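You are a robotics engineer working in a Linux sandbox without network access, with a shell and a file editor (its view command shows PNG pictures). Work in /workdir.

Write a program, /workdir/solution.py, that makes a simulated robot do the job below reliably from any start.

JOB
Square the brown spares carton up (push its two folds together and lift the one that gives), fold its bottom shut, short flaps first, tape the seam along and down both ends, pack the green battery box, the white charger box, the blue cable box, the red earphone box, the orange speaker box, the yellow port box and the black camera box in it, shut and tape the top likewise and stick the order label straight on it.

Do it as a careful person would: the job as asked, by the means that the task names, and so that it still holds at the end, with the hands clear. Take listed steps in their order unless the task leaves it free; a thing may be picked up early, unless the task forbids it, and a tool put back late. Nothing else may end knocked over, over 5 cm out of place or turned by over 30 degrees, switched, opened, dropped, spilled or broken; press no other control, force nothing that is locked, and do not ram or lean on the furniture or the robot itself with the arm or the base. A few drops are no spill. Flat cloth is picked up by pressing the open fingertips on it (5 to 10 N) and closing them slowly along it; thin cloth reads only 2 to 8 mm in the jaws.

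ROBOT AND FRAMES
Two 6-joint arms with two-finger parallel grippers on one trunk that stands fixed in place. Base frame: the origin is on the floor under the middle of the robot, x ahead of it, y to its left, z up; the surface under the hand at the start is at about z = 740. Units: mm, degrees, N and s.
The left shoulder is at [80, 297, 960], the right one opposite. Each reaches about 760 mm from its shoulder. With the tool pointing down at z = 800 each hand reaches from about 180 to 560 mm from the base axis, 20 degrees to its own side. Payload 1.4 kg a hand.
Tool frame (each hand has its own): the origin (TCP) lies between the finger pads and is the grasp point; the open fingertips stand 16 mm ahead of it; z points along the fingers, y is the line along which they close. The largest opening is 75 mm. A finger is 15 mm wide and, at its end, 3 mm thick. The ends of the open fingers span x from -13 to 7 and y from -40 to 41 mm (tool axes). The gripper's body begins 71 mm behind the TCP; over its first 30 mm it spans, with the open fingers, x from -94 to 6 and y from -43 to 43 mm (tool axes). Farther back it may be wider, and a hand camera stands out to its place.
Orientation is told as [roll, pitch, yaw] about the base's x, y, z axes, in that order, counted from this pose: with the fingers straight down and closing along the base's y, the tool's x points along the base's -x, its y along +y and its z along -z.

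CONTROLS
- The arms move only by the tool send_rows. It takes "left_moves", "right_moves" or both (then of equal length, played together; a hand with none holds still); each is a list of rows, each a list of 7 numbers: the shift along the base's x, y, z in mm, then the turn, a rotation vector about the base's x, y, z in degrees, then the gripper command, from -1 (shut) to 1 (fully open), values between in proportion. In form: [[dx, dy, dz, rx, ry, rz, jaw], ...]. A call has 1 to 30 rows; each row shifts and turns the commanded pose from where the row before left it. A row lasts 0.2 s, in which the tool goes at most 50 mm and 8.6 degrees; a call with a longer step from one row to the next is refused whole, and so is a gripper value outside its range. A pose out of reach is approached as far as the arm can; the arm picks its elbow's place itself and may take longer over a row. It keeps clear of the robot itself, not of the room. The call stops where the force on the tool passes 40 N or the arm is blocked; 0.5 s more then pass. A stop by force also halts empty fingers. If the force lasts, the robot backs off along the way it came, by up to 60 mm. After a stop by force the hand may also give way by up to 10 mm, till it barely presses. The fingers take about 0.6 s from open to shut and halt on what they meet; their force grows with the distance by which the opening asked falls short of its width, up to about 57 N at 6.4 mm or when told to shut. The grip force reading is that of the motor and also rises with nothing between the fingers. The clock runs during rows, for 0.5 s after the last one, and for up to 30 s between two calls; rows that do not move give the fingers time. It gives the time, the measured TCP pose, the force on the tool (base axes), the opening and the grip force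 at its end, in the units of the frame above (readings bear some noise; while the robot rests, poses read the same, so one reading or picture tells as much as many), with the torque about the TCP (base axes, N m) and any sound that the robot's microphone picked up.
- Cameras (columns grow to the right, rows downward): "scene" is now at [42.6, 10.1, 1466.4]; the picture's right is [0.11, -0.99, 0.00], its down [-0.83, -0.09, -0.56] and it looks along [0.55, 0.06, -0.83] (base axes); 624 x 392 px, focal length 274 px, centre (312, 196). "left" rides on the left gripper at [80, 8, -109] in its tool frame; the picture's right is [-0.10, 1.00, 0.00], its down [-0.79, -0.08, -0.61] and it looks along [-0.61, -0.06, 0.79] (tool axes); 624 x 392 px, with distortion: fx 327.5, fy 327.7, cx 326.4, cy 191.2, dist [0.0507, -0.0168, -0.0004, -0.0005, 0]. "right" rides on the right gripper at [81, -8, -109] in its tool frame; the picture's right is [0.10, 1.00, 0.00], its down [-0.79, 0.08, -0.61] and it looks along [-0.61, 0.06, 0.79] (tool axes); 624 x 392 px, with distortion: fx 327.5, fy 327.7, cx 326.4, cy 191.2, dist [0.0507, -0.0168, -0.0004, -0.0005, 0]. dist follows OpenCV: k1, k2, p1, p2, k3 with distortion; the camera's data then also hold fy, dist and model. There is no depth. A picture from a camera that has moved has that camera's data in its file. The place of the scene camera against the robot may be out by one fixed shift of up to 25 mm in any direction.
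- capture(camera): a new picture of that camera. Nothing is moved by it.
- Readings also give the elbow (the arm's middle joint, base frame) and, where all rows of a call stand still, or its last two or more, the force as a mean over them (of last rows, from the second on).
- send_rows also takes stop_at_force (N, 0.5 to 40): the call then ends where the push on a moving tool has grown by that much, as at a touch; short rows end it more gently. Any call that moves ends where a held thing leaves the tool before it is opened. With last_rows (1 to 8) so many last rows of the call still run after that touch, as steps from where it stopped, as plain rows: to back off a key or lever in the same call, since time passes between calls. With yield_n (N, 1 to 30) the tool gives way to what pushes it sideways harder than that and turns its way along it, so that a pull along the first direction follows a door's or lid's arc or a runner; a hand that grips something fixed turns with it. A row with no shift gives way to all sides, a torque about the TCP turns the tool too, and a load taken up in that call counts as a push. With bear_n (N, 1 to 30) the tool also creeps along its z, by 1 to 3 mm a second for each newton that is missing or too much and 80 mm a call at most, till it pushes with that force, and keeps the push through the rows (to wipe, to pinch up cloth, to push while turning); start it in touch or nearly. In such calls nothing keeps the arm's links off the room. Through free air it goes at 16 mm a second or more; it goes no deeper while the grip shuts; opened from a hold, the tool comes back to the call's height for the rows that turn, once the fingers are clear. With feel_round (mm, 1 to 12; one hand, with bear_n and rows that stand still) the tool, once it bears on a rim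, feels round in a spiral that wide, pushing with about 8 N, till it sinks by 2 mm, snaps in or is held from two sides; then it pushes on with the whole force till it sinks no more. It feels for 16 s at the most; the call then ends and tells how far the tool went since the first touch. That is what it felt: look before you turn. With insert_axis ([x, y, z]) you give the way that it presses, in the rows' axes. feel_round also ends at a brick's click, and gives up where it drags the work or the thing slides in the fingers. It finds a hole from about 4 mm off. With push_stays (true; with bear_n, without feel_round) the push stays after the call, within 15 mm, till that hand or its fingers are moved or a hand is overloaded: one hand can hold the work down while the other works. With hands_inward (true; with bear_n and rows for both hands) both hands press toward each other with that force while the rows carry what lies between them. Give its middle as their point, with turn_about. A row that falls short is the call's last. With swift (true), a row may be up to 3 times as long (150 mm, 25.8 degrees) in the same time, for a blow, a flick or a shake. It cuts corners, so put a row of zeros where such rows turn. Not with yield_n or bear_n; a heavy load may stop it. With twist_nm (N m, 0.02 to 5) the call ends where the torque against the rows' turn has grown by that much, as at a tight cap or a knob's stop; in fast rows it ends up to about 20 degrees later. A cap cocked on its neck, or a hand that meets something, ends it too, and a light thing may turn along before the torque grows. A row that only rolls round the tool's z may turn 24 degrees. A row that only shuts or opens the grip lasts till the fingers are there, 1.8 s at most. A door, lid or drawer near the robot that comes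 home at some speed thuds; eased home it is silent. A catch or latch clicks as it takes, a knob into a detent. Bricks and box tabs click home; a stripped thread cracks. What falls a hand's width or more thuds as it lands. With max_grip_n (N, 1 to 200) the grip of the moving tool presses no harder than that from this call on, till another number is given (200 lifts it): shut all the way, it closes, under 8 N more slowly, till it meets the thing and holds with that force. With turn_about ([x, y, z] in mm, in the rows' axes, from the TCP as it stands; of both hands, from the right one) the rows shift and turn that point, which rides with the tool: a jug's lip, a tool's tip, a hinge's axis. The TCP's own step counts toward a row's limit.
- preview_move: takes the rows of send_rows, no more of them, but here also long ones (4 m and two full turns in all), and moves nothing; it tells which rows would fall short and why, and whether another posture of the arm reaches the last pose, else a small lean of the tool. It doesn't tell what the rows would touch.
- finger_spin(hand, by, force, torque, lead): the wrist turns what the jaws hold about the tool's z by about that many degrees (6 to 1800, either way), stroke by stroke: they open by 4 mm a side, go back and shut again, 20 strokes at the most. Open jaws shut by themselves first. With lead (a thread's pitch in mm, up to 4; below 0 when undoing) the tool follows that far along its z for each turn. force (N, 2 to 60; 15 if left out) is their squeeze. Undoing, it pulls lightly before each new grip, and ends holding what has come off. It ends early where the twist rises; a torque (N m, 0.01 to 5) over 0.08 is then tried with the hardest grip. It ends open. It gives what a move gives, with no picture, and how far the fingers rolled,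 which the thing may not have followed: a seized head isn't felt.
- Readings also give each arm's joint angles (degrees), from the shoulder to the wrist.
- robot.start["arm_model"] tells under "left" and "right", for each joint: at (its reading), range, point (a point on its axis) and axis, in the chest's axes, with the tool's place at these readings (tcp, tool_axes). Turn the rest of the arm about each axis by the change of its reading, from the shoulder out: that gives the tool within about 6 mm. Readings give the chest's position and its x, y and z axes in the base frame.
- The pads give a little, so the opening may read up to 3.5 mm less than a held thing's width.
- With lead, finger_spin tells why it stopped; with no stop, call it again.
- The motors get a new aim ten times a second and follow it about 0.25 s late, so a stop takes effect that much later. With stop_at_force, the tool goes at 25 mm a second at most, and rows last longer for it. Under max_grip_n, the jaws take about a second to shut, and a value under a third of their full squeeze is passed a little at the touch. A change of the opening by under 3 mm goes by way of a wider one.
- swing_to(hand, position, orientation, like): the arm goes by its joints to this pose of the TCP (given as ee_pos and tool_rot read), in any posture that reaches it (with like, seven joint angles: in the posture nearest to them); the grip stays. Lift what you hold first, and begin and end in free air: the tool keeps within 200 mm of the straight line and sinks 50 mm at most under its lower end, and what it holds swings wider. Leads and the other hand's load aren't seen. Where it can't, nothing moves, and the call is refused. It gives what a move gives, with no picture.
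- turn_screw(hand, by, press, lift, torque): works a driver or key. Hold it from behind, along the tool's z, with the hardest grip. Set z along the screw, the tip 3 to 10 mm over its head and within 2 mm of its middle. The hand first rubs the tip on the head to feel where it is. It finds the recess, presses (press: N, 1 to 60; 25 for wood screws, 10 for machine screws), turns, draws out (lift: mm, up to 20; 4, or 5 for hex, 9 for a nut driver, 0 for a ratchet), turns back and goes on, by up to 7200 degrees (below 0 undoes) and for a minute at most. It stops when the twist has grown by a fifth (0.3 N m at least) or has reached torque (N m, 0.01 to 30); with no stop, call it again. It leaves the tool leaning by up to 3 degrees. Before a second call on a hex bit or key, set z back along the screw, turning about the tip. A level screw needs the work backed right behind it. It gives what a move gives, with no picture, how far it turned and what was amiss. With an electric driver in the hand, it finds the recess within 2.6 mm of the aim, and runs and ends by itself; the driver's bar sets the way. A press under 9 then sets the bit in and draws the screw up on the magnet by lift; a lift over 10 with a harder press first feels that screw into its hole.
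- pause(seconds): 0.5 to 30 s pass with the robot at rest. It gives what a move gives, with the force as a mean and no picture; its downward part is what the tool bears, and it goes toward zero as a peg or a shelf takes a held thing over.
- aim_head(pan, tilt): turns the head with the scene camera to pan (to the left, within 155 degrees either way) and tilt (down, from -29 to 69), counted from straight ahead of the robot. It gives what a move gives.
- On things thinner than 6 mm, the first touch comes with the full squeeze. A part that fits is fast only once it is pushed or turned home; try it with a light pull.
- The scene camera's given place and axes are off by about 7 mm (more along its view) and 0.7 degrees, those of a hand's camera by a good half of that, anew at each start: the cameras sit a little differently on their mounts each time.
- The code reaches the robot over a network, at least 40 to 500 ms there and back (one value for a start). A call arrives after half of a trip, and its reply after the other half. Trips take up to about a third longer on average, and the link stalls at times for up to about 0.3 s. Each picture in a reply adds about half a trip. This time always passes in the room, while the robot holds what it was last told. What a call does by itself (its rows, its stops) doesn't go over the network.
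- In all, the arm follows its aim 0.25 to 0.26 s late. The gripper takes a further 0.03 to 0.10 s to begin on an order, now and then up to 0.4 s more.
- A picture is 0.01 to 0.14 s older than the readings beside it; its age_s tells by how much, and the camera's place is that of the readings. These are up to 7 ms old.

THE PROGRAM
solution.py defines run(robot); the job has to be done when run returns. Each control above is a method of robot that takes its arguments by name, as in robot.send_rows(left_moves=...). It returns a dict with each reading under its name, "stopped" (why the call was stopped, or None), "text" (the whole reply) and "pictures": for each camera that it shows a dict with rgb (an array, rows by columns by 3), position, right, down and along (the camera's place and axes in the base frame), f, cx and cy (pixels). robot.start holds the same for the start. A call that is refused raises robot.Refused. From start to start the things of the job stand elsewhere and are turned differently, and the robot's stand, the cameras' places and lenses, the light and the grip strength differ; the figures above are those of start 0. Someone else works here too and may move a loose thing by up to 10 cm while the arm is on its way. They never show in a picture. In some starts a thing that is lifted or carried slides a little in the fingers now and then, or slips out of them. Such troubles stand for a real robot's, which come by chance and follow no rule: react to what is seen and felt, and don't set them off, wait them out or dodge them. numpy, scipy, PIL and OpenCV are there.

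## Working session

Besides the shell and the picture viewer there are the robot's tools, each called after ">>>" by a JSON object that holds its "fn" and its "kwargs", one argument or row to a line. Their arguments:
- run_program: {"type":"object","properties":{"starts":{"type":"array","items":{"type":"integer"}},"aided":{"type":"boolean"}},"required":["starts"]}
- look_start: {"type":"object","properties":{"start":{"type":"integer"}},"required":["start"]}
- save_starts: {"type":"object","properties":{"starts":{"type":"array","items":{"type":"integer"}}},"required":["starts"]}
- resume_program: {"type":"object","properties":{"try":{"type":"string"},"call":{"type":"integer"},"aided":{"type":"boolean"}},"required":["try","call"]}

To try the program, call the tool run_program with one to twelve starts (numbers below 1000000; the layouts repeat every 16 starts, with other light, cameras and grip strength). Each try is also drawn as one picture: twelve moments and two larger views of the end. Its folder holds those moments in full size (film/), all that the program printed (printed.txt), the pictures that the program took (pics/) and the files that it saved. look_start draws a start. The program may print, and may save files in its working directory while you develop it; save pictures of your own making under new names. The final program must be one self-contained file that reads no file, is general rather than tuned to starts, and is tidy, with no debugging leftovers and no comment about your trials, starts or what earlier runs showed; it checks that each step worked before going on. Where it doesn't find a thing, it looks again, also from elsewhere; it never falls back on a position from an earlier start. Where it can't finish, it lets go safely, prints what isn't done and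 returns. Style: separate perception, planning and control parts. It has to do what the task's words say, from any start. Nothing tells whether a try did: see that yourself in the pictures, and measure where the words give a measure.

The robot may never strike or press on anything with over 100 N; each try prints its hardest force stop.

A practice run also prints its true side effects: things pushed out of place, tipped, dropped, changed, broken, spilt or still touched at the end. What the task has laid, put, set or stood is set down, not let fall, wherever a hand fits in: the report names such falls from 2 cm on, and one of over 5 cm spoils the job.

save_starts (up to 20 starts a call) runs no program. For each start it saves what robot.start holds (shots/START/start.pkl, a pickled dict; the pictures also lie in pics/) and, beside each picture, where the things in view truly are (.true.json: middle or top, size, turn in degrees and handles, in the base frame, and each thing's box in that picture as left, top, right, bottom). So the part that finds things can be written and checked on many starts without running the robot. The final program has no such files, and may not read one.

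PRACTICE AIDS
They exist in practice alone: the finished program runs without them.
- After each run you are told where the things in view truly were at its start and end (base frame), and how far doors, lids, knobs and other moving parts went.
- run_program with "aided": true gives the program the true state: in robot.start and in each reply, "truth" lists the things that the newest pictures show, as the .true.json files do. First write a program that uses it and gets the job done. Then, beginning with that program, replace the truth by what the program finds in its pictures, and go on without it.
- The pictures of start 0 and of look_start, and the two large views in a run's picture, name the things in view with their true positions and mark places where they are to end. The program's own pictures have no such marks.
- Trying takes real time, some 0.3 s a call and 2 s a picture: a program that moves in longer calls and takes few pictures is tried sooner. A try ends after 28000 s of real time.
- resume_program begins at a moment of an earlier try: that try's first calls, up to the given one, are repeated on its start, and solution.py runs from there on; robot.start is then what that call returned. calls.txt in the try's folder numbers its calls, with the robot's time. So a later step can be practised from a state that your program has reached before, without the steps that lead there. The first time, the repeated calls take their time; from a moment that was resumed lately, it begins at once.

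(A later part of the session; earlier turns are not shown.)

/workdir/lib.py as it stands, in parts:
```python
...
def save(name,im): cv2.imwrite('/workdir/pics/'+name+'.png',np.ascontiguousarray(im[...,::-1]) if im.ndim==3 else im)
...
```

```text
truly, at the start (base frame, mm): brown spares carton middle [384.0, 27.0, 742.0], turned -89.0 degrees; green battery box middle [382.0, 243.0, 749.0], turned -172.0 degrees; brown spares carton inside top [339.0, 26.0, 828.0], turned -89.0 degrees; white charger box middle [529.0, 246.0, 757.0], turned -84.0 degrees; blue cable box middle [591.0, 34.0, 752.0], turned 92.0 degrees; red earphone box middle [274.0, 233.0, 754.0], turned -178.0 degrees; orange speaker box middle [591.0, 138.0, 753.0], turned 133.0 degrees; yellow port box middle [309.0, -320.0, 750.0], turned -91.0 degrees; black camera box middle [527.0, 343.0, 751.0], turned 163.0 degrees; order label middle [663.0, -357.0, 815.0], turned -122.0 degrees; brown spares carton back bottom flap middle [294.0, -145.0, 752.0], turned to 0.0 degrees (shut 90.0, open 0.0); brown spares carton back wall middle [387.0, -143.0, 752.0], turned to 178.0 degrees (shut 90.0, open 0.0); brown spares carton front bottom flap middle [290.0, 25.0, 742.0], turned to 0.0 degrees (shut 90.0, open 0.0); brown spares carton left bottom flap middle [293.0, 60.0, 749.0], turned to 0.0 degrees (shut 90.0, open 0.0); brown spares carton left wall middle [383.0, 62.0, 749.0], turned to 2.0 degrees (shut 90.0, open 0.0); brown spares carton back top flap middle [481.0, -141.0, 752.0], turned to 0.0 degrees (shut 90.0, open 0.0)
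truly, at the end (base frame, mm): brown spares carton middle [454.0, 58.0, 792.0], turned -27.0 degrees; order label middle [412.0, -65.0, 845.0], turned -116.0 degrees; brown spares carton back top flap middle [398.0, -60.0, 843.0], turned to 90.3 degrees (shut 90.0, open 0.0); red tape gun middle [398.0, -357.0, 769.0], turned 5.0 degrees; brown spares carton back wall middle [378.0, -98.0, 792.0], turned to 91.4 degrees (shut 90.0, open 0.0); brown spares carton left top flap middle [346.0, 17.0, 838.0], turned to 91.7 degrees (shut 90.0, open 0.0); brown spares carton left wall middle [307.0, 35.0, 792.0], turned to 88.6 degrees (shut 90.0, open 0.0); brown spares carton front top flap middle [434.0, 20.0, 843.0], turned to 90.2 degrees (shut 90.0, open 0.0); brown spares carton right top flap middle [486.0, -56.0, 839.0], turned to 90.0 degrees (shut 90.0, open 0.0)
truly, parts that move: brown spares carton back bottom flap turns from 90 (shut) to 0 (open) degrees: 0 at the start, -1 to 90.3 on the way, 90 at the end; brown spares carton back wall turns from 90 (shut) to 0 (open) degrees: 178 at the start, 45 to 178 on the way, 91.4 at the end; brown spares carton front bottom flap turns from 90 (shut) to 0 (open) degrees: 0 at the start, -1 to 90.3 on the way, 90 at the end; brown spares carton left bottom flap turns from 90 (shut) to 0 (open) degrees: 0 at the start, 0 to 147.7 on the way, 89.7 at the end; brown spares carton left wall turns from 90 (shut) to 0 (open) degrees: 2 at the start, 2 to 135 on the way, 88.6 at the end; brown spares carton back top flap turns from 90 (shut) to 0 (open) degrees: 0 at the start, -1.5 to 90.3 on the way, 90.3 at the end; brown spares carton left top flap turns from 90 (shut) to 0 (open) degrees: 0 at the start, 0 to 151.1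 on the way, 91.7 at the end; brown spares carton front top flap turns from 90 (shut) to 0 (open) degrees: 0 at the start, -0.1 to 90.3 on the way, 90.2 at the end
Drawing back, as the carton has moved.
Drawing back, as the carton has moved.
The order is packed, taped and labelled.

start 207: the program ran to its end; ended at 1158 s after 568 calls; force stops 0; side effects: none; picture: runs/083_start207/film.png
truly, at the start (base frame, mm): brown spares carton middle [442.0, 14.0, 742.0], turned -76.0 degrees; green battery box middle [480.0, 229.0, 749.0], turned -152.0 degrees; brown spares carton inside top [398.0, 3.0, 828.0], turned -76.0 degrees; white charger box middle [363.0, 198.0, 757.0], turned -40.0 degrees; blue cable box middle [599.0, 231.0, 752.0], turned -86.0 degrees; red earphone box middle [333.0, 285.0, 754.0], turned -99.0 degrees; orange speaker box middle [536.0, 362.0, 753.0], turned -75.0 degrees; yellow port box middle [345.0, -327.0, 750.0], turned -100.0 degrees; black camera box middle [421.0, 325.0, 751.0], turned 45.0 degrees; brown spares carton back bottom flap middle [393.0, -174.0, 752.0], turned to 0.0 degrees (shut 90.0, open 0.0); brown spares carton front bottom flap middle [351.0, -9.0, 742.0], turned to 0.0 degrees (shut 90.0, open 0.0); brown spares carton left bottom flap middle [346.0, 26.0, 749.0], turned to 0.0 degrees (shut 90.0, open 0.0); brown spares carton back wall middle [484.0, -151.0, 752.0], turned to 178.0 degrees (shut 90.0, open 0.0); brown spares carton left wall middle [433.0, 48.0, 749.0], turned to 2.0 degrees (shut 90.0, open 0.0); open hand-over box middle [560.0, 550.0, 782.0], turned 0.0 degrees; brown spares carton back top flap middle [575.0, -127.0, 752.0], turned to 0.0 degrees (shut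 90.0, open 0.0)
truly, at the end (base frame, mm): brown spares carton middle [466.0, 57.0, 792.0], turned -27.0 degrees; order label middle [433.0, -77.0, 845.0], turned -116.0 degrees; brown spares carton back top flap middle [410.0, -61.0, 843.0], turned to 90.2 degrees (shut 90.0, open 0.0); brown spares carton back wall middle [391.0, -100.0, 792.0], turned to 91.4 degrees (shut 90.0, open 0.0); brown spares carton left top flap middle [359.0, 15.0, 839.0], turned to 90.0 degrees (shut 90.0, open 0.0); red tape gun middle [449.0, -356.0, 769.0], turned 6.0 degrees; brown spares carton left wall middle [320.0, 34.0, 792.0], turned to 88.6 degrees (shut 90.0, open 0.0); brown spares carton front top flap middle [446.0, 18.0, 843.0], turned to 90.2 degrees (shut 90.0, open 0.0); brown spares carton right top flap middle [498.0, -58.0, 839.0], turned to 90.0 degrees (shut 90.0, open 0.0)
truly, parts that move: brown spares carton back bottom flap turns from 90 (shut) to 0 (open) degrees: 0 at the start, -1.5 to 90.3 on the way, 90 at the end; brown spares carton front bottom flap turns from 90 (shut) to 0 (open) degrees: 0 at the start, -1.5 to 90.3 on the way, 90 at the end; brown spares carton left bottom flap turns from 90 (shut) to 0 (open) degrees: 0 at the start, -0.6 to 147.2 on the way, 89.7 at the end; brown spares carton back wall turns from 90 (shut) to 0 (open) degrees: 178 at the start, 45 to 178 on the way, 91.4 at the end; brown spares carton left wall turns from 90 (shut) to 0 (open) degrees: 2 at the start, 2 to 135 on the way, 88.6 at the end; brown spares carton back top flap turns from 90 (shut) to 0 (open) degrees: 0 at the start, -1.4 to 90.3 on the way, 90.2 at the end; brown spares carton left top flap turns from 90 (shut) to 0 (open) degrees: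 0 at the start, -1.4 to 145.9 on the way, 90 at the end; brown spares carton front top flap turns from 90 (shut) to 0 (open) degrees: 0 at the start, -0.1 to 90.3 on the way, 90.2 at the end
Drawing back, as stopped in row 1 (right hand): the held thing left the tool; the commanded pose is now the measured one.
Drawing back, as stopped in row 5 (right hand): the held thing left the tool; the commanded pose is now the measured one.
The order is packed, taped and labelled.

start 208: the program ran to its end; ended at 1056 s after 491 calls; force stops 0; side effects: none; picture: runs/083_start208/film.png
truly, at the start (base frame, mm): brown spares carton middle [473.0, 75.0, 742.0], turned -93.0 degrees; green battery box middle [448.0, 280.0, 749.0], turned 18.0 degrees; brown spares carton inside top [428.0, 78.0, 828.0], turned -93.0 degrees; white charger box middle [670.0, 267.0, 757.0], turned -80.0 degrees; blue cable box middle [664.0, 361.0, 752.0], turned 154.0 degrees; red earphone box middle [353.0, 334.0, 754.0], turned -74.0 degrees; orange speaker box middle [561.0, 253.0, 753.0], turned -110.0 degrees; yellow port box middle [396.0, -295.0, 750.0], turned -60.0 degrees; black camera box middle [667.0, 99.0, 751.0], turned -27.0 degrees; order label middle [728.0, -385.0, 815.0], turned -133.0 degrees; brown spares carton back bottom flap middle [370.0, -89.0, 752.0], turned to 0.0 degrees (shut 90.0, open 0.0); brown spares carton left bottom flap middle [385.0, 115.0, 749.0], turned to 0.0 degrees (shut 90.0, open 0.0); brown spares carton front bottom flap middle [379.0, 80.0, 742.0], turned to 0.0 degrees (shut 90.0, open 0.0); brown spares carton left wall middle [475.0, 111.0, 749.0], turned to 2.0 degrees (shut 90.0, open 0.0); brown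 spares carton back wall middle [464.0, -94.0, 752.0], turned to 178.0 degrees (shut 90.0, open 0.0); brown spares carton left top flap middle [564.0, 106.0, 749.0], turned to 0.0 degrees (shut 90.0, open 0.0)
truly, at the end (base frame, mm): brown spares carton middle [479.0, 55.0, 792.0], turned -32.0 degrees; order label middle [432.0, -63.0, 845.0], turned -121.0 degrees; brown spares carton back top flap middle [413.0, -58.0, 843.0], turned to 90.2 degrees (shut 90.0, open 0.0); brown spares carton back wall middle [391.0, -94.0, 792.0], turned to 91.4 degrees (shut 90.0, open 0.0); brown spares carton left top flap middle [369.0, 23.0, 839.0], turned to 90.0 degrees (shut 90.0, open 0.0); brown spares carton left wall middle [331.0, 45.0, 792.0], turned to 88.6 degrees (shut 90.0, open 0.0); brown spares carton right top flap middle [501.0, -62.0, 839.0], turned to 90.0 degrees (shut 90.0, open 0.0); brown spares carton front top flap middle [456.0, 19.0, 843.0], turned to 90.2 degrees (shut 90.0, open 0.0); red tape gun middle [499.0, -354.0, 769.0], turned 5.0 degrees
truly, parts that move: brown spares carton back bottom flap turns from 90 (shut) to 0 (open) degrees: 0 at the start, 0 to 90.3 on the way, 90 at the end; brown spares carton left bottom flap turns from 90 (shut) to 0 (open) degrees: 0 at the start, 0 to 146.5 on the way, 89.7 at the end; brown spares carton front bottom flap turns from 90 (shut) to 0 (open) degrees: 0 at the start, -0.9 to 90.3 on the way, 90 at the end; brown spares carton left wall turns from 90 (shut) to 0 (open) degrees: 2 at the start, 2 to 135 on the way, 88.6 at the end; brown spares carton back wall turns from 90 (shut) to 0 (open) degrees: 178 at the start, 45 to 178 on the way, 91.4 at the end; brown spares carton left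 top flap turns from 90 (shut) to 0 (open) degrees: 0 at the start, -2.9 to 145.9 on the way, 90 at the end; brown spares carton front top flap turns from 90 (shut) to 0 (open) degrees: 0 at the start, -0.2 to 90.3 on the way, 90.2 at the end; brown spares carton back top flap turns from 90 (shut) to 0 (open) degrees: 0 at the start, -1.7 to 90.3 on the way, 90.2 at the end
The order is packed, taped and labelled.

start 209: the program ran to its end; ended at 1158 s after 534 calls; force stops 0; side effects: none; picture: runs/083_start209/film.png
truly, at the start (base frame, mm): brown spares carton middle [481.0, -13.0, 742.0], turned -78.0 degrees; green battery box middle [421.0, 178.0, 749.0], turned -148.0 degrees; brown spares carton inside top [437.0, -22.0, 828.0], turned -78.0 degrees; white charger box middle [668.0, 93.0, 757.0], turned -106.0 degrees; blue cable box middle [521.0, 216.0, 752.0], turned -36.0 degrees; red earphone box middle [330.0, 151.0, 754.0], turned 172.0 degrees; orange speaker box middle [680.0, 304.0, 753.0], turned 73.0 degrees; yellow port box middle [378.0, -378.0, 750.0], turned -55.0 degrees; black camera box middle [624.0, 223.0, 751.0], turned -133.0 degrees; brown spares carton back bottom flap middle [425.0, -199.0, 752.0], turned to 0.0 degrees (shut 90.0, open 0.0); brown spares carton front bottom flap middle [389.0, -33.0, 742.0], turned to 0.0 degrees (shut 90.0, open 0.0); brown spares carton left bottom flap middle [385.0, 3.0, 749.0], turned to 0.0 degrees (shut 90.0, open 0.0); brown spares carton back wall middle [517.0, -179.0, 752.0], turned to 178.0 degrees (shut 90.0, open 0.0); brown spares carton left wall middle [473.0, 22.0, 749.0], turned to 2.0 degrees (shut 90.0, open 0.0); open hand-over box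 middle [610.0, 500.0, 782.0], turned 0.0 degrees; brown spares carton back top flap middle [608.0, -159.0, 752.0], turned to 0.0 degrees (shut 90.0, open 0.0)
truly, at the end (base frame, mm): brown spares carton middle [478.0, 59.0, 792.0], turned -30.0 degrees; order label middle [431.0, -63.0, 845.0], turned -120.0 degrees; brown spares carton back top flap middle [417.0, -57.0, 843.0], turned to 89.8 degrees (shut 90.0, open 0.0); brown spares carton left top flap middle [369.0, 22.0, 839.0], turned to 89.9 degrees (shut 90.0, open 0.0); brown spares carton back wall middle [396.0, -94.0, 792.0], turned to 91.4 degrees (shut 90.0, open 0.0); brown spares carton left wall middle [331.0, 42.0, 792.0], turned to 88.6 degrees (shut 90.0, open 0.0); brown spares carton front top flap middle [457.0, 21.0, 843.0], turned to 90.2 degrees (shut 90.0, open 0.0); brown spares carton right top flap middle [505.0, -57.0, 839.0], turned to 89.9 degrees (shut 90.0, open 0.0); red tape gun middle [497.0, -409.0, 769.0], turned 6.0 degrees
truly, parts that move: brown spares carton back bottom flap turns from 90 (shut) to 0 (open) degrees: 0 at the start, 0 to 90.3 on the way, 90 at the end; brown spares carton front bottom flap turns from 90 (shut) to 0 (open) degrees: 0 at the start, 0 to 90.3 on the way, 90 at the end; brown spares carton left bottom flap turns from 90 (shut) to 0 (open) degrees: 0 at the start, 0 to 148.4 on the way, 89.7 at the end; brown spares carton back wall turns from 90 (shut) to 0 (open) degrees: 178 at the start, 45 to 178 on the way, 91.4 at the end; brown spares carton left wall turns from 90 (shut) to 0 (open) degrees: 2 at the start, 2 to 135 on the way, 88.6 at the end; brown spares carton back top flap turns from 90 (shut) to 0 (open) degrees: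 0 at the start, -0.8 to 90.3 on the way, 89.8 at the end; brown spares carton left top flap turns from 90 (shut) to 0 (open) degrees: 0 at the start, -1.5 to 145.9 on the way, 89.9 at the end; brown spares carton front top flap turns from 90 (shut) to 0 (open) degrees: 0 at the start, 0 to 90.3 on the way, 90.2 at the end
The order is packed, taped and labelled.

start 210: the program ran to its end; ended at 1050 s after 509 calls; force stops 0; side effects: none; picture: runs/083_start210/film.png
truly, at the start (base frame, mm): brown spares carton middle [448.0, 99.0, 742.0], turned -99.0 degrees; green battery box middle [677.0, -11.0, 749.0], turned 13.0 degrees; brown spares carton inside top [404.0, 106.0, 828.0], turned -99.0 degrees; white charger box middle [407.0, 331.0, 757.0], turned -91.0 degrees; blue cable box middle [658.0, 340.0, 752.0], turned 179.0 degrees; red earphone box middle [370.0, 406.0, 754.0], turned 90.0 degrees; orange speaker box middle [528.0, 292.0, 753.0], turned 143.0 degrees; yellow port box middle [375.0, -242.0, 750.0], turned -109.0 degrees; black camera box middle [571.0, 376.0, 751.0], turned -139.0 degrees; brown spares carton back bottom flap middle [329.0, -55.0, 752.0], turned to 0.0 degrees (shut 90.0, open 0.0); brown spares carton left bottom flap middle [364.0, 148.0, 749.0], turned to 0.0 degrees (shut 90.0, open 0.0); brown spares carton back wall middle [422.0, -69.0, 752.0], turned to 178.0 degrees (shut 90.0, open 0.0); brown spares carton front bottom flap middle [355.0, 113.0, 742.0], turned to 0.0 degrees (shut 90.0, open 0.0); brown spares carton left wall middle [453.0, 134.0, 749.0], turned to 2.0 degrees (shut 90.0, open 0.0); brown spares carton left top flap middle [542.0, 120.0, 749.0], turned to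 0.0 degrees (shut 90.0, open 0.0); brown spares carton back top flap middle [515.0, -83.0, 752.0], turned to 0.0 degrees (shut 90.0, open 0.0)
truly, at the end (base frame, mm): brown spares carton middle [477.0, 97.0, 792.0], turned -31.0 degrees; order label middle [434.0, -28.0, 845.0], turned -120.0 degrees; brown spares carton left top flap middle [367.0, 63.0, 839.0], turned to 90.0 degrees (shut 90.0, open 0.0); brown spares carton left wall middle [330.0, 84.0, 792.0], turned to 88.7 degrees (shut 90.0, open 0.0); brown spares carton front top flap middle [455.0, 60.0, 843.0], turned to 90.2 degrees (shut 90.0, open 0.0); brown spares carton back top flap middle [414.0, -17.0, 843.0], turned to 90.2 degrees (shut 90.0, open 0.0); brown spares carton back wall middle [392.0, -54.0, 792.0], turned to 91.3 degrees (shut 90.0, open 0.0); red tape gun middle [503.0, -306.0, 769.0], turned 4.0 degrees; brown spares carton right top flap middle [502.0, -19.0, 839.0], turned to 90.0 degrees (shut 90.0, open 0.0)
truly, parts that move: brown spares carton back bottom flap turns from 90 (shut) to 0 (open) degrees: 0 at the start, -0.3 to 90.3 on the way, 90 at the end; brown spares carton left bottom flap turns from 90 (shut) to 0 (open) degrees: 0 at the start, 0 to 147.4 on the way, 89.7 at the end; brown spares carton back wall turns from 90 (shut) to 0 (open) degrees: 178 at the start, 45 to 178 on the way, 91.3 at the end; brown spares carton front bottom flap turns from 90 (shut) to 0 (open) degrees: 0 at the start, -0.7 to 90.3 on the way, 90 at the end; brown spares carton left wall turns from 90 (shut) to 0 (open) degrees: 2 at the start, 2 to 135 on the way, 88.7 at the end; brown spares carton left top flap turns from 90 (shut) to 0 (open) degrees: 0 at the start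, 0 to 145.9 on the way, 90 at the end; brown spares carton back top flap turns from 90 (shut) to 0 (open) degrees: 0 at the start, -1.3 to 90.3 on the way, 90.2 at the end; brown spares carton front top flap turns from 90 (shut) to 0 (open) degrees: 0 at the start, 0 to 90.3 on the way, 90.2 at the end
The order is packed, taped and labelled.

start 211: the program ran to its end; ended at 1587 s after 716 calls; force stops 0; side effects: none; picture: runs/083_start211/film.png
truly, at the start (base frame, mm): brown spares carton middle [438.0, -83.0, 742.0], turned -75.0 degrees; green battery box middle [665.0, 106.0, 749.0], turned -22.0 degrees; brown spares carton inside top [395.0, -95.0, 828.0], turned -75.0 degrees; white charger box middle [424.0, 133.0, 757.0], turned -151.0 degrees; blue cable box middle [422.0, 255.0, 752.0], turned 6.0 degrees; red earphone box middle [501.0, 237.0, 754.0], turned 18.0 degrees; orange speaker box middle [559.0, 123.0, 753.0], turned 28.0 degrees; yellow port box middle [307.0, -421.0, 750.0], turned -62.0 degrees; black camera box middle [314.0, 229.0, 751.0], turned 8.0 degrees; order label middle [682.0, -482.0, 815.0], turned -143.0 degrees; brown spares carton back bottom flap middle [391.0, -272.0, 752.0], turned to 0.0 degrees (shut 90.0, open 0.0); brown spares carton front bottom flap middle [347.0, -107.0, 742.0], turned to 0.0 degrees (shut 90.0, open 0.0); brown spares carton left bottom flap middle [342.0, -72.0, 749.0], turned to 0.0 degrees (shut 90.0, open 0.0); brown spares carton back wall middle [482.0, -247.0, 752.0], turned to 178.0 degrees (shut 90.0, open 0.0); brown spares carton left wall middle [429.0, -49.0, 749.0], turned to 2.0 degrees (shut 90.0, open 0.0); brown spares carton back top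 flap middle [572.0, -223.0, 752.0], turned to 0.0 degrees (shut 90.0, open 0.0)
truly, at the end (base frame, mm): brown spares carton middle [452.0, 60.0, 792.0], turned -27.0 degrees; order label middle [417.0, -64.0, 845.0], turned -115.0 degrees; brown spares carton back top flap middle [396.0, -58.0, 843.0], turned to 90.2 degrees (shut 90.0, open 0.0); brown spares carton back wall middle [377.0, -97.0, 792.0], turned to 91.4 degrees (shut 90.0, open 0.0); brown spares carton left top flap middle [344.0, 18.0, 839.0], turned to 90.0 degrees (shut 90.0, open 0.0); brown spares carton left wall middle [305.0, 37.0, 792.0], turned to 88.6 degrees (shut 90.0, open 0.0); brown spares carton front top flap middle [432.0, 22.0, 843.0], turned to 90.2 degrees (shut 90.0, open 0.0); brown spares carton right top flap middle [484.0, -54.0, 839.0], turned to 90.0 degrees (shut 90.0, open 0.0); red tape gun middle [446.0, -458.0, 769.0], turned 5.0 degrees; brown spares carton back bottom flap middle [396.0, -58.0, 742.0], turned to 90.0 degrees (shut 90.0, open 0.0)
truly, parts that move: brown spares carton back bottom flap turns from 90 (shut) to 0 (open) degrees: 0 at the start, -1.5 to 90.3 on the way, 90 at the end; brown spares carton front bottom flap turns from 90 (shut) to 0 (open) degrees: 0 at the start, -1.4 to 90.3 on the way, 90 at the end; brown spares carton left bottom flap turns from 90 (shut) to 0 (open) degrees: 0 at the start, 0 to 146.3 on the way, 89.7 at the end; brown spares carton back wall turns from 90 (shut) to 0 (open) degrees: 178 at the start, 45 to 178 on the way, 91.4 at the end; brown spares carton left wall turns from 90 (shut) to 0 (open) degrees: 2 at the start, 2 to 135 on the way, 88.6 at the end; brown spares carton back top flap turns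 from 90 (shut) to 0 (open) degrees: 0 at the start, -1.1 to 90.3 on the way, 90.2 at the end; brown spares carton left top flap turns from 90 (shut) to 0 (open) degrees: 0 at the start, 0 to 145.9 on the way, 90 at the end; brown spares carton front top flap turns from 90 (shut) to 0 (open) degrees: 0 at the start, 0 to 90.3 on the way, 90.2 at the end
Drawing back, as the green box cannot be taken as it lies.
Drawing back, as stopped in row 10 (left hand): the held thing left the tool; the commanded pose is now the measured one.
Drawing back, as the left hand has missed its grasp.
Drawing back, as the left hand has missed its grasp.
Drawing back, as stopped in row 1 (right hand): the held thing left the tool; the commanded pose is now the measured one.
The order is packed, taped and labelled.
```

```bash
cd /workdir; cmp solution.py final_v2.py && echo same; wc -l solution.py; ls -d runs/083_*; ls runs/083_start206 runs/083_start206/film; cat runs/083_start20[67]/printed.txt runs/083_start211/printed.txt
```

```text
same
2853 solution.py
runs/083_start200
runs/083_start201
runs/083_start202
runs/083_start203
runs/083_start204
runs/083_start205
runs/083_start206
runs/083_start207
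runs/083_start208
runs/083_start209
runs/083_start210
runs/083_start211
runs/083_start206:
calls.txt
film
film.png
pics
printed.txt
solution.py

runs/083_start206/film:
00_0s.png
01_87s.png
02_272s.png
03_408s.png
04_528s.png
05_721s.png
06_813s.png
07_916s.png
08_983s.png
09_1090s.png
10_1162s.png
11_1230s.png
Drawing back, as the carton has moved.
Drawing back, as the carton has moved.
The order is packed, taped and labelled.
Drawing back, as stopped in row 1 (right hand): the held thing left the tool; the commanded pose is now the measured one.
Drawing back, as stopped in row 5 (right hand): the held thing left the tool; the commanded pose is now the measured one.
The order is packed, taped and labelled.
Drawing back, as the green box cannot be taken as it lies.
Drawing back, as stopped in row 10 (left hand): the held thing left the tool; the commanded pose is now the measured one.
Drawing back, as the left hand has missed its grasp.
Drawing back, as the left hand has missed its grasp.
Drawing back, as stopped in row 1 (right hand): the held thing left the tool; the commanded pose is now the measured one.
The order is packed, taped and labelled.
```

View /workdir/runs/083_start211/film.png

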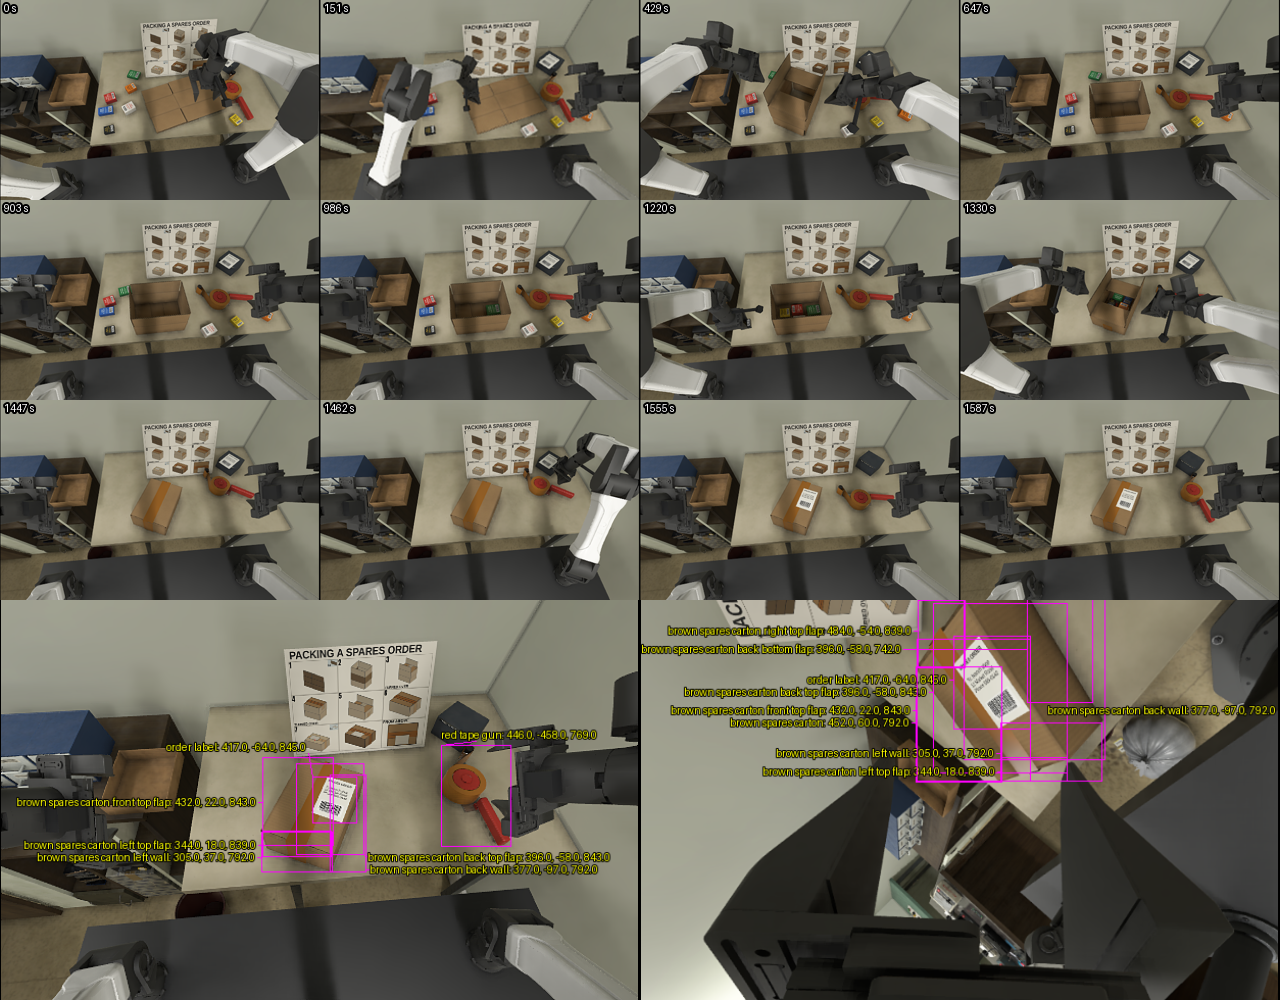

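```bash
cd /workdir; cat > ends.py <<'E'
import sys,glob
from PIL import Image, ImageDraw
run=sys.argv[1]
ds=sorted(glob.glob(f'runs/{run}_start*'))
tiles=[]
for d in ds:
    f=sorted(glob.glob(d+'/film/*.png'))[-1]
    im=Image.open(f).convert('RGB')
    w,h=im.size
    im=im.crop((int(w*.15),int(h*.15),int(w*.88),int(h*.82))).resize((520,300),Image.LANCZOS)
    ImageDraw.Draw(im).text((3,3),d[-3:],fill=(255,255,0))
    tiles.append(im)
cols=3
rows=(len(tiles)+cols-1)//cols
o=Image.new('RGB',(520*cols,300*rows))
for i,t in enumerate(tiles): o.paste(t,(520*(i%cols),300*(i//cols)))
o.save('pics/ends.png')
print(o.size, w,h)
E
timeout 60 python3 ends.py 083
```

```text
(1560, 1200) 640 400
```

View /workdir/pics/ends.png

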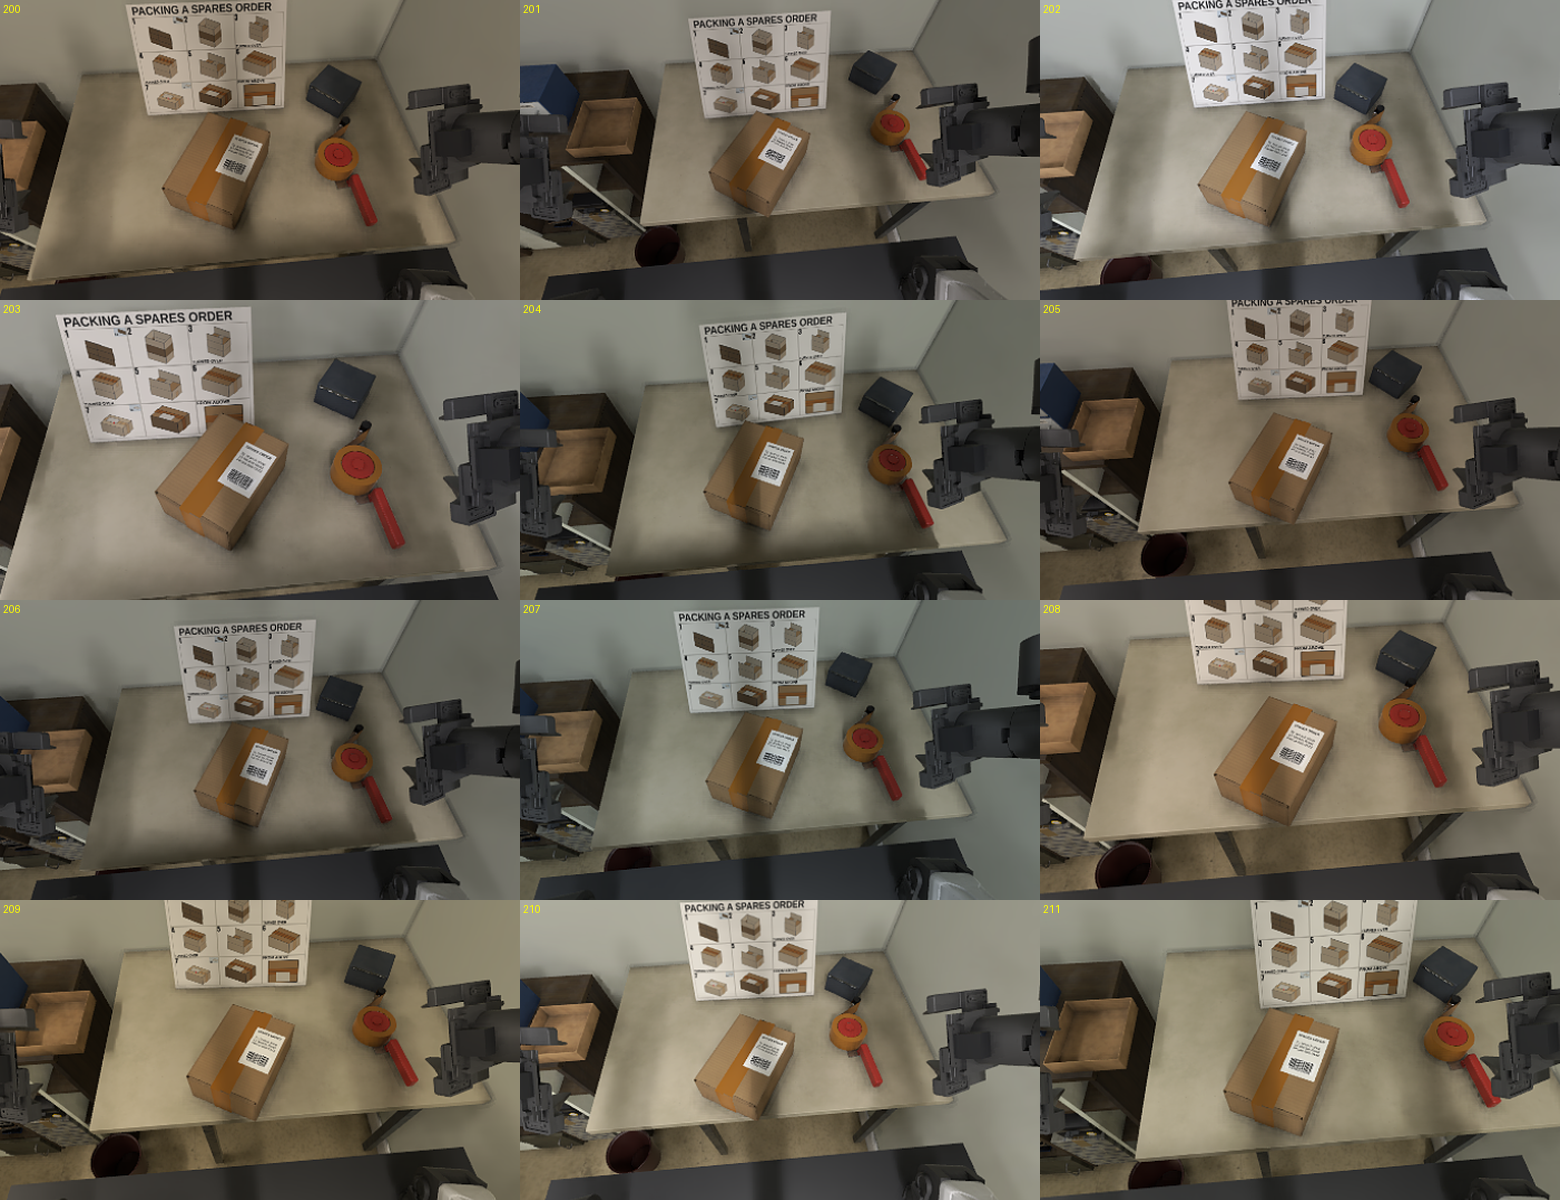

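>>> {"fn": "run_program", "kwargs": {
  "starts": [212,213,214,215,216,217,218,219,228,229,230,231]
}}

```text
start 212: the program ran to its end; ended at 1123 s after 541 calls; force stops 0; side effects: none; picture: runs/084_start212/film.png
truly, at the start (base frame, mm): brown spares carton middle [420.0, -19.0, 742.0], turned -111.0 degrees; green battery box middle [414.0, 179.0, 749.0], turned -13.0 degrees; brown spares carton inside top [378.0, -3.0, 828.0], turned -111.0 degrees; white charger box middle [275.0, 161.0, 757.0], turned 94.0 degrees; blue cable box middle [539.0, 227.0, 752.0], turned 122.0 degrees; red earphone box middle [274.0, 308.0, 754.0], turned -176.0 degrees; orange speaker box middle [556.0, 314.0, 753.0], turned 78.0 degrees; yellow port box middle [325.0, -331.0, 750.0], turned -60.0 degrees; black camera box middle [428.0, 282.0, 751.0], turned 16.0 degrees; order label middle [635.0, -394.0, 815.0], turned -132.0 degrees; brown spares carton left bottom flap middle [348.0, 46.0, 749.0], turned to 0.0 degrees (shut 90.0, open 0.0); brown spares carton front bottom flap middle [332.0, 14.0, 742.0], turned to 0.0 degrees (shut 90.0, open 0.0); brown spares carton back bottom flap middle [272.0, -145.0, 752.0], turned to 0.0 degrees (shut 90.0, open 0.0); brown spares carton left wall middle [432.0, 14.0, 749.0], turned to 2.0 degrees (shut 90.0, open 0.0); brown spares carton back wall middle [360.0, -178.0, 752.0], turned to 178.0 degrees (shut 90.0, open 0.0); brown spares carton left top flap middle [516.0, -18.0, 749.0], turned to 0.0 degrees (shut 90.0, open 0.0)
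truly, at the end (base frame, mm): brown spares carton middle [458.0, 50.0, 792.0], turned -41.0 degrees; order label middle [407.0, -79.0, 845.0], turned -130.0 degrees; brown spares carton back top flap middle [375.0, -51.0, 843.0], turned to 90.2 degrees (shut 90.0, open 0.0); brown spares carton left top flap middle [343.0, 35.0, 839.0], turned to 89.9 degrees (shut 90.0, open 0.0); brown spares carton back wall middle [347.0, -84.0, 792.0], turned to 91.4 degrees (shut 90.0, open 0.0); brown spares carton left wall middle [310.0, 63.0, 792.0], turned to 88.6 degrees (shut 90.0, open 0.0); red tape gun middle [412.0, -408.0, 769.0], turned 6.0 degrees; brown spares carton right top flap middle [461.0, -69.0, 839.0], turned to 89.9 degrees (shut 90.0, open 0.0); brown spares carton front top flap middle [429.0, 17.0, 843.0], turned to 90.2 degrees (shut 90.0, open 0.0); brown spares carton right wall middle [494.0, -97.0, 792.0], turned to 88.6 degrees (shut 90.0, open 0.0)
truly, parts that move: brown spares carton left bottom flap turns from 90 (shut) to 0 (open) degrees: 0 at the start, 0 to 145.2 on the way, 89.7 at the end; brown spares carton front bottom flap turns from 90 (shut) to 0 (open) degrees: 0 at the start, -1.1 to 90.3 on the way, 90 at the end; brown spares carton back bottom flap turns from 90 (shut) to 0 (open) degrees: 0 at the start, 0 to 90.3 on the way, 90 at the end; brown spares carton left wall turns from 90 (shut) to 0 (open) degrees: 2 at the start, 2 to 135 on the way, 88.6 at the end; brown spares carton back wall turns from 90 (shut) to 0 (open) degrees: 178 at the start, 45 to 178 on the way, 91.4 at the end; brown spares carton left top flap turns from 90 (shut) to 0 (open) degrees: 0 at the start, -2.3 to 145.9 on the way, 89.9 at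 the end; brown spares carton back top flap turns from 90 (shut) to 0 (open) degrees: 0 at the start, -1.3 to 90.3 on the way, 90.2 at the end; brown spares carton front top flap turns from 90 (shut) to 0 (open) degrees: 0 at the start, 0 to 90.3 on the way, 90.2 at the end
Drawing back, as the right hand has missed its grasp.
Drawing back, as the right hand has missed its grasp.
Drawing back, as stopped in row 6 (right hand): the held thing left the tool; the commanded pose is now the measured one.
The order is packed, taped and labelled.

start 213: the program ran to its end; ended at 1045 s after 470 calls; force stops 0; side effects: none; picture: runs/084_start213/film.png
truly, at the start (base frame, mm): brown spares carton middle [387.0, 41.0, 742.0], turned -94.0 degrees; green battery box middle [399.0, 232.0, 749.0], turned -110.0 degrees; brown spares carton inside top [343.0, 44.0, 828.0], turned -94.0 degrees; white charger box middle [295.0, 263.0, 757.0], turned -118.0 degrees; blue cable box middle [578.0, 71.0, 752.0], turned -40.0 degrees; red earphone box middle [258.0, 353.0, 754.0], turned -9.0 degrees; orange speaker box middle [505.0, 296.0, 753.0], turned 159.0 degrees; yellow port box middle [297.0, -343.0, 750.0], turned -65.0 degrees; black camera box middle [492.0, 211.0, 751.0], turned 162.0 degrees; order label middle [642.0, -343.0, 815.0], turned -136.0 degrees; brown spares carton left bottom flap middle [300.0, 83.0, 749.0], turned to 0.0 degrees (shut 90.0, open 0.0); brown spares carton left wall middle [390.0, 76.0, 749.0], turned to 2.0 degrees (shut 90.0, open 0.0); brown spares carton front bottom flap middle [294.0, 48.0, 742.0], turned to 0.0 degrees (shut 90.0, open 0.0); brown spares carton back bottom flap middle [281.0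, -122.0, 752.0], turned to 0.0 degrees (shut 90.0, open 0.0); brown spares carton left top flap middle [480.0, 69.0, 749.0], turned to 0.0 degrees (shut 90.0, open 0.0); brown spares carton back wall middle [374.0, -129.0, 752.0], turned to 178.0 degrees (shut 90.0, open 0.0)
truly, at the end (base frame, mm): brown spares carton middle [472.0, 60.0, 792.0], turned -27.0 degrees; order label middle [424.0, -72.0, 845.0], turned -119.0 degrees; red tape gun middle [401.0, -357.0, 769.0], turned 5.0 degrees; brown spares carton back top flap middle [416.0, -58.0, 843.0], turned to 90.2 degrees (shut 90.0, open 0.0); brown spares carton back wall middle [396.0, -96.0, 792.0], turned to 91.3 degrees (shut 90.0, open 0.0); brown spares carton left top flap middle [364.0, 18.0, 839.0], turned to 90.0 degrees (shut 90.0, open 0.0); brown spares carton left wall middle [326.0, 37.0, 792.0], turned to 88.7 degrees (shut 90.0, open 0.0); brown spares carton front top flap middle [452.0, 22.0, 843.0], turned to 90.2 degrees (shut 90.0, open 0.0); brown spares carton right top flap middle [504.0, -55.0, 839.0], turned to 90.1 degrees (shut 90.0, open 0.0)
truly, parts that move: brown spares carton left bottom flap turns from 90 (shut) to 0 (open) degrees: 0 at the start, 0 to 148 on the way, 89.7 at the end; brown spares carton left wall turns from 90 (shut) to 0 (open) degrees: 2 at the start, 2 to 135 on the way, 88.7 at the end; brown spares carton front bottom flap turns from 90 (shut) to 0 (open) degrees: 0 at the start, -0.2 to 90.3 on the way, 90 at the end; brown spares carton back bottom flap turns from 90 (shut) to 0 (open) degrees: 0 at the start, 0 to 90.3 on the way, 90 at the end; brown spares carton left top flap turns from 90 (shut) to 0 (open) degrees: 0 at the start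, -0.4 to 141.3 on the way, 90 at the end; brown spares carton back wall turns from 90 (shut) to 0 (open) degrees: 178 at the start, 45 to 178 on the way, 91.3 at the end; brown spares carton back top flap turns from 90 (shut) to 0 (open) degrees: 0 at the start, -1.2 to 90.3 on the way, 90.2 at the end; brown spares carton front top flap turns from 90 (shut) to 0 (open) degrees: 0 at the start, 0 to 90.3 on the way, 90.2 at the end
The order is packed, taped and labelled.

start 214: the program ran to its end; ended at 1074 s after 535 calls; force stops 0; side effects: none; picture: runs/084_start214/film.png
truly, at the start (base frame, mm): brown spares carton middle [395.0, 74.0, 742.0], turned -92.0 degrees; green battery box middle [420.0, 323.0, 749.0], turned 61.0 degrees; brown spares carton inside top [351.0, 76.0, 828.0], turned -92.0 degrees; white charger box middle [292.0, 290.0, 757.0], turned -71.0 degrees; blue cable box middle [575.0, 249.0, 752.0], turned 171.0 degrees; red earphone box middle [258.0, 402.0, 754.0], turned -28.0 degrees; orange speaker box middle [539.0, 353.0, 753.0], turned -30.0 degrees; yellow port box middle [265.0, -277.0, 750.0], turned -89.0 degrees; black camera box middle [398.0, 413.0, 751.0], turned 1.0 degrees; order label middle [645.0, -331.0, 815.0], turned -124.0 degrees; brown spares carton back bottom flap middle [295.0, -92.0, 752.0], turned to 0.0 degrees (shut 90.0, open 0.0); brown spares carton front bottom flap middle [301.0, 78.0, 742.0], turned to 0.0 degrees (shut 90.0, open 0.0); brown spares carton back wall middle [388.0, -96.0, 752.0], turned to 178.0 degrees (shut 90.0, open 0.0); brown spares carton left bottom flap middle [307.0, 113.0, 749.0], turned to 0.0 degrees (shut 90.0, open 0.0); brown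 spares carton left wall middle [397.0, 109.0, 749.0], turned to 2.0 degrees (shut 90.0, open 0.0); brown spares carton back top flap middle [482.0, -99.0, 752.0], turned to 0.0 degrees (shut 90.0, open 0.0)
truly, at the end (base frame, mm): brown spares carton middle [465.0, 100.0, 792.0], turned -29.0 degrees; order label middle [428.0, -27.0, 845.0], turned -118.0 degrees; brown spares carton left top flap middle [357.0, 61.0, 839.0], turned to 90.0 degrees (shut 90.0, open 0.0); red tape gun middle [402.0, -307.0, 769.0], turned 5.0 degrees; brown spares carton left wall middle [318.0, 81.0, 792.0], turned to 88.7 degrees (shut 90.0, open 0.0); brown spares carton front top flap middle [445.0, 62.0, 843.0], turned to 90.2 degrees (shut 90.0, open 0.0); brown spares carton back top flap middle [406.0, -16.0, 843.0], turned to 90.2 degrees (shut 90.0, open 0.0); brown spares carton back wall middle [385.0, -54.0, 792.0], turned to 91.3 degrees (shut 90.0, open 0.0); brown spares carton right top flap middle [494.0, -16.0, 839.0], turned to 90.0 degrees (shut 90.0, open 0.0)
truly, parts that move: brown spares carton back bottom flap turns from 90 (shut) to 0 (open) degrees: 0 at the start, -1.5 to 90.3 on the way, 90 at the end; brown spares carton front bottom flap turns from 90 (shut) to 0 (open) degrees: 0 at the start, -1.5 to 90.3 on the way, 90 at the end; brown spares carton back wall turns from 90 (shut) to 0 (open) degrees: 178 at the start, 45 to 178 on the way, 91.3 at the end; brown spares carton left bottom flap turns from 90 (shut) to 0 (open) degrees: 0 at the start, 0 to 148.3 on the way, 89.7 at the end; brown spares carton left wall turns from 90 (shut) to 0 (open) degrees: 2 at the start, 2 to 135 on the way, 88.7 at the end; brown spares carton back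 top flap turns from 90 (shut) to 0 (open) degrees: 0 at the start, -1.8 to 90.3 on the way, 90.2 at the end; brown spares carton left top flap turns from 90 (shut) to 0 (open) degrees: 0 at the start, -1.5 to 145.9 on the way, 90 at the end; brown spares carton front top flap turns from 90 (shut) to 0 (open) degrees: 0 at the start, 0 to 90.3 on the way, 90.2 at the end
Drawing back, as stopped in row 1 (right hand): the held thing left the tool; the commanded pose is now the measured one.
Drawing back, as the carton has moved.
The order is packed, taped and labelled.

start 215: the program ran to its end; ended at 567 s after 290 calls; force stops 1, the hardest at 40 N; side effects: none; picture: runs/084_start215/film.png
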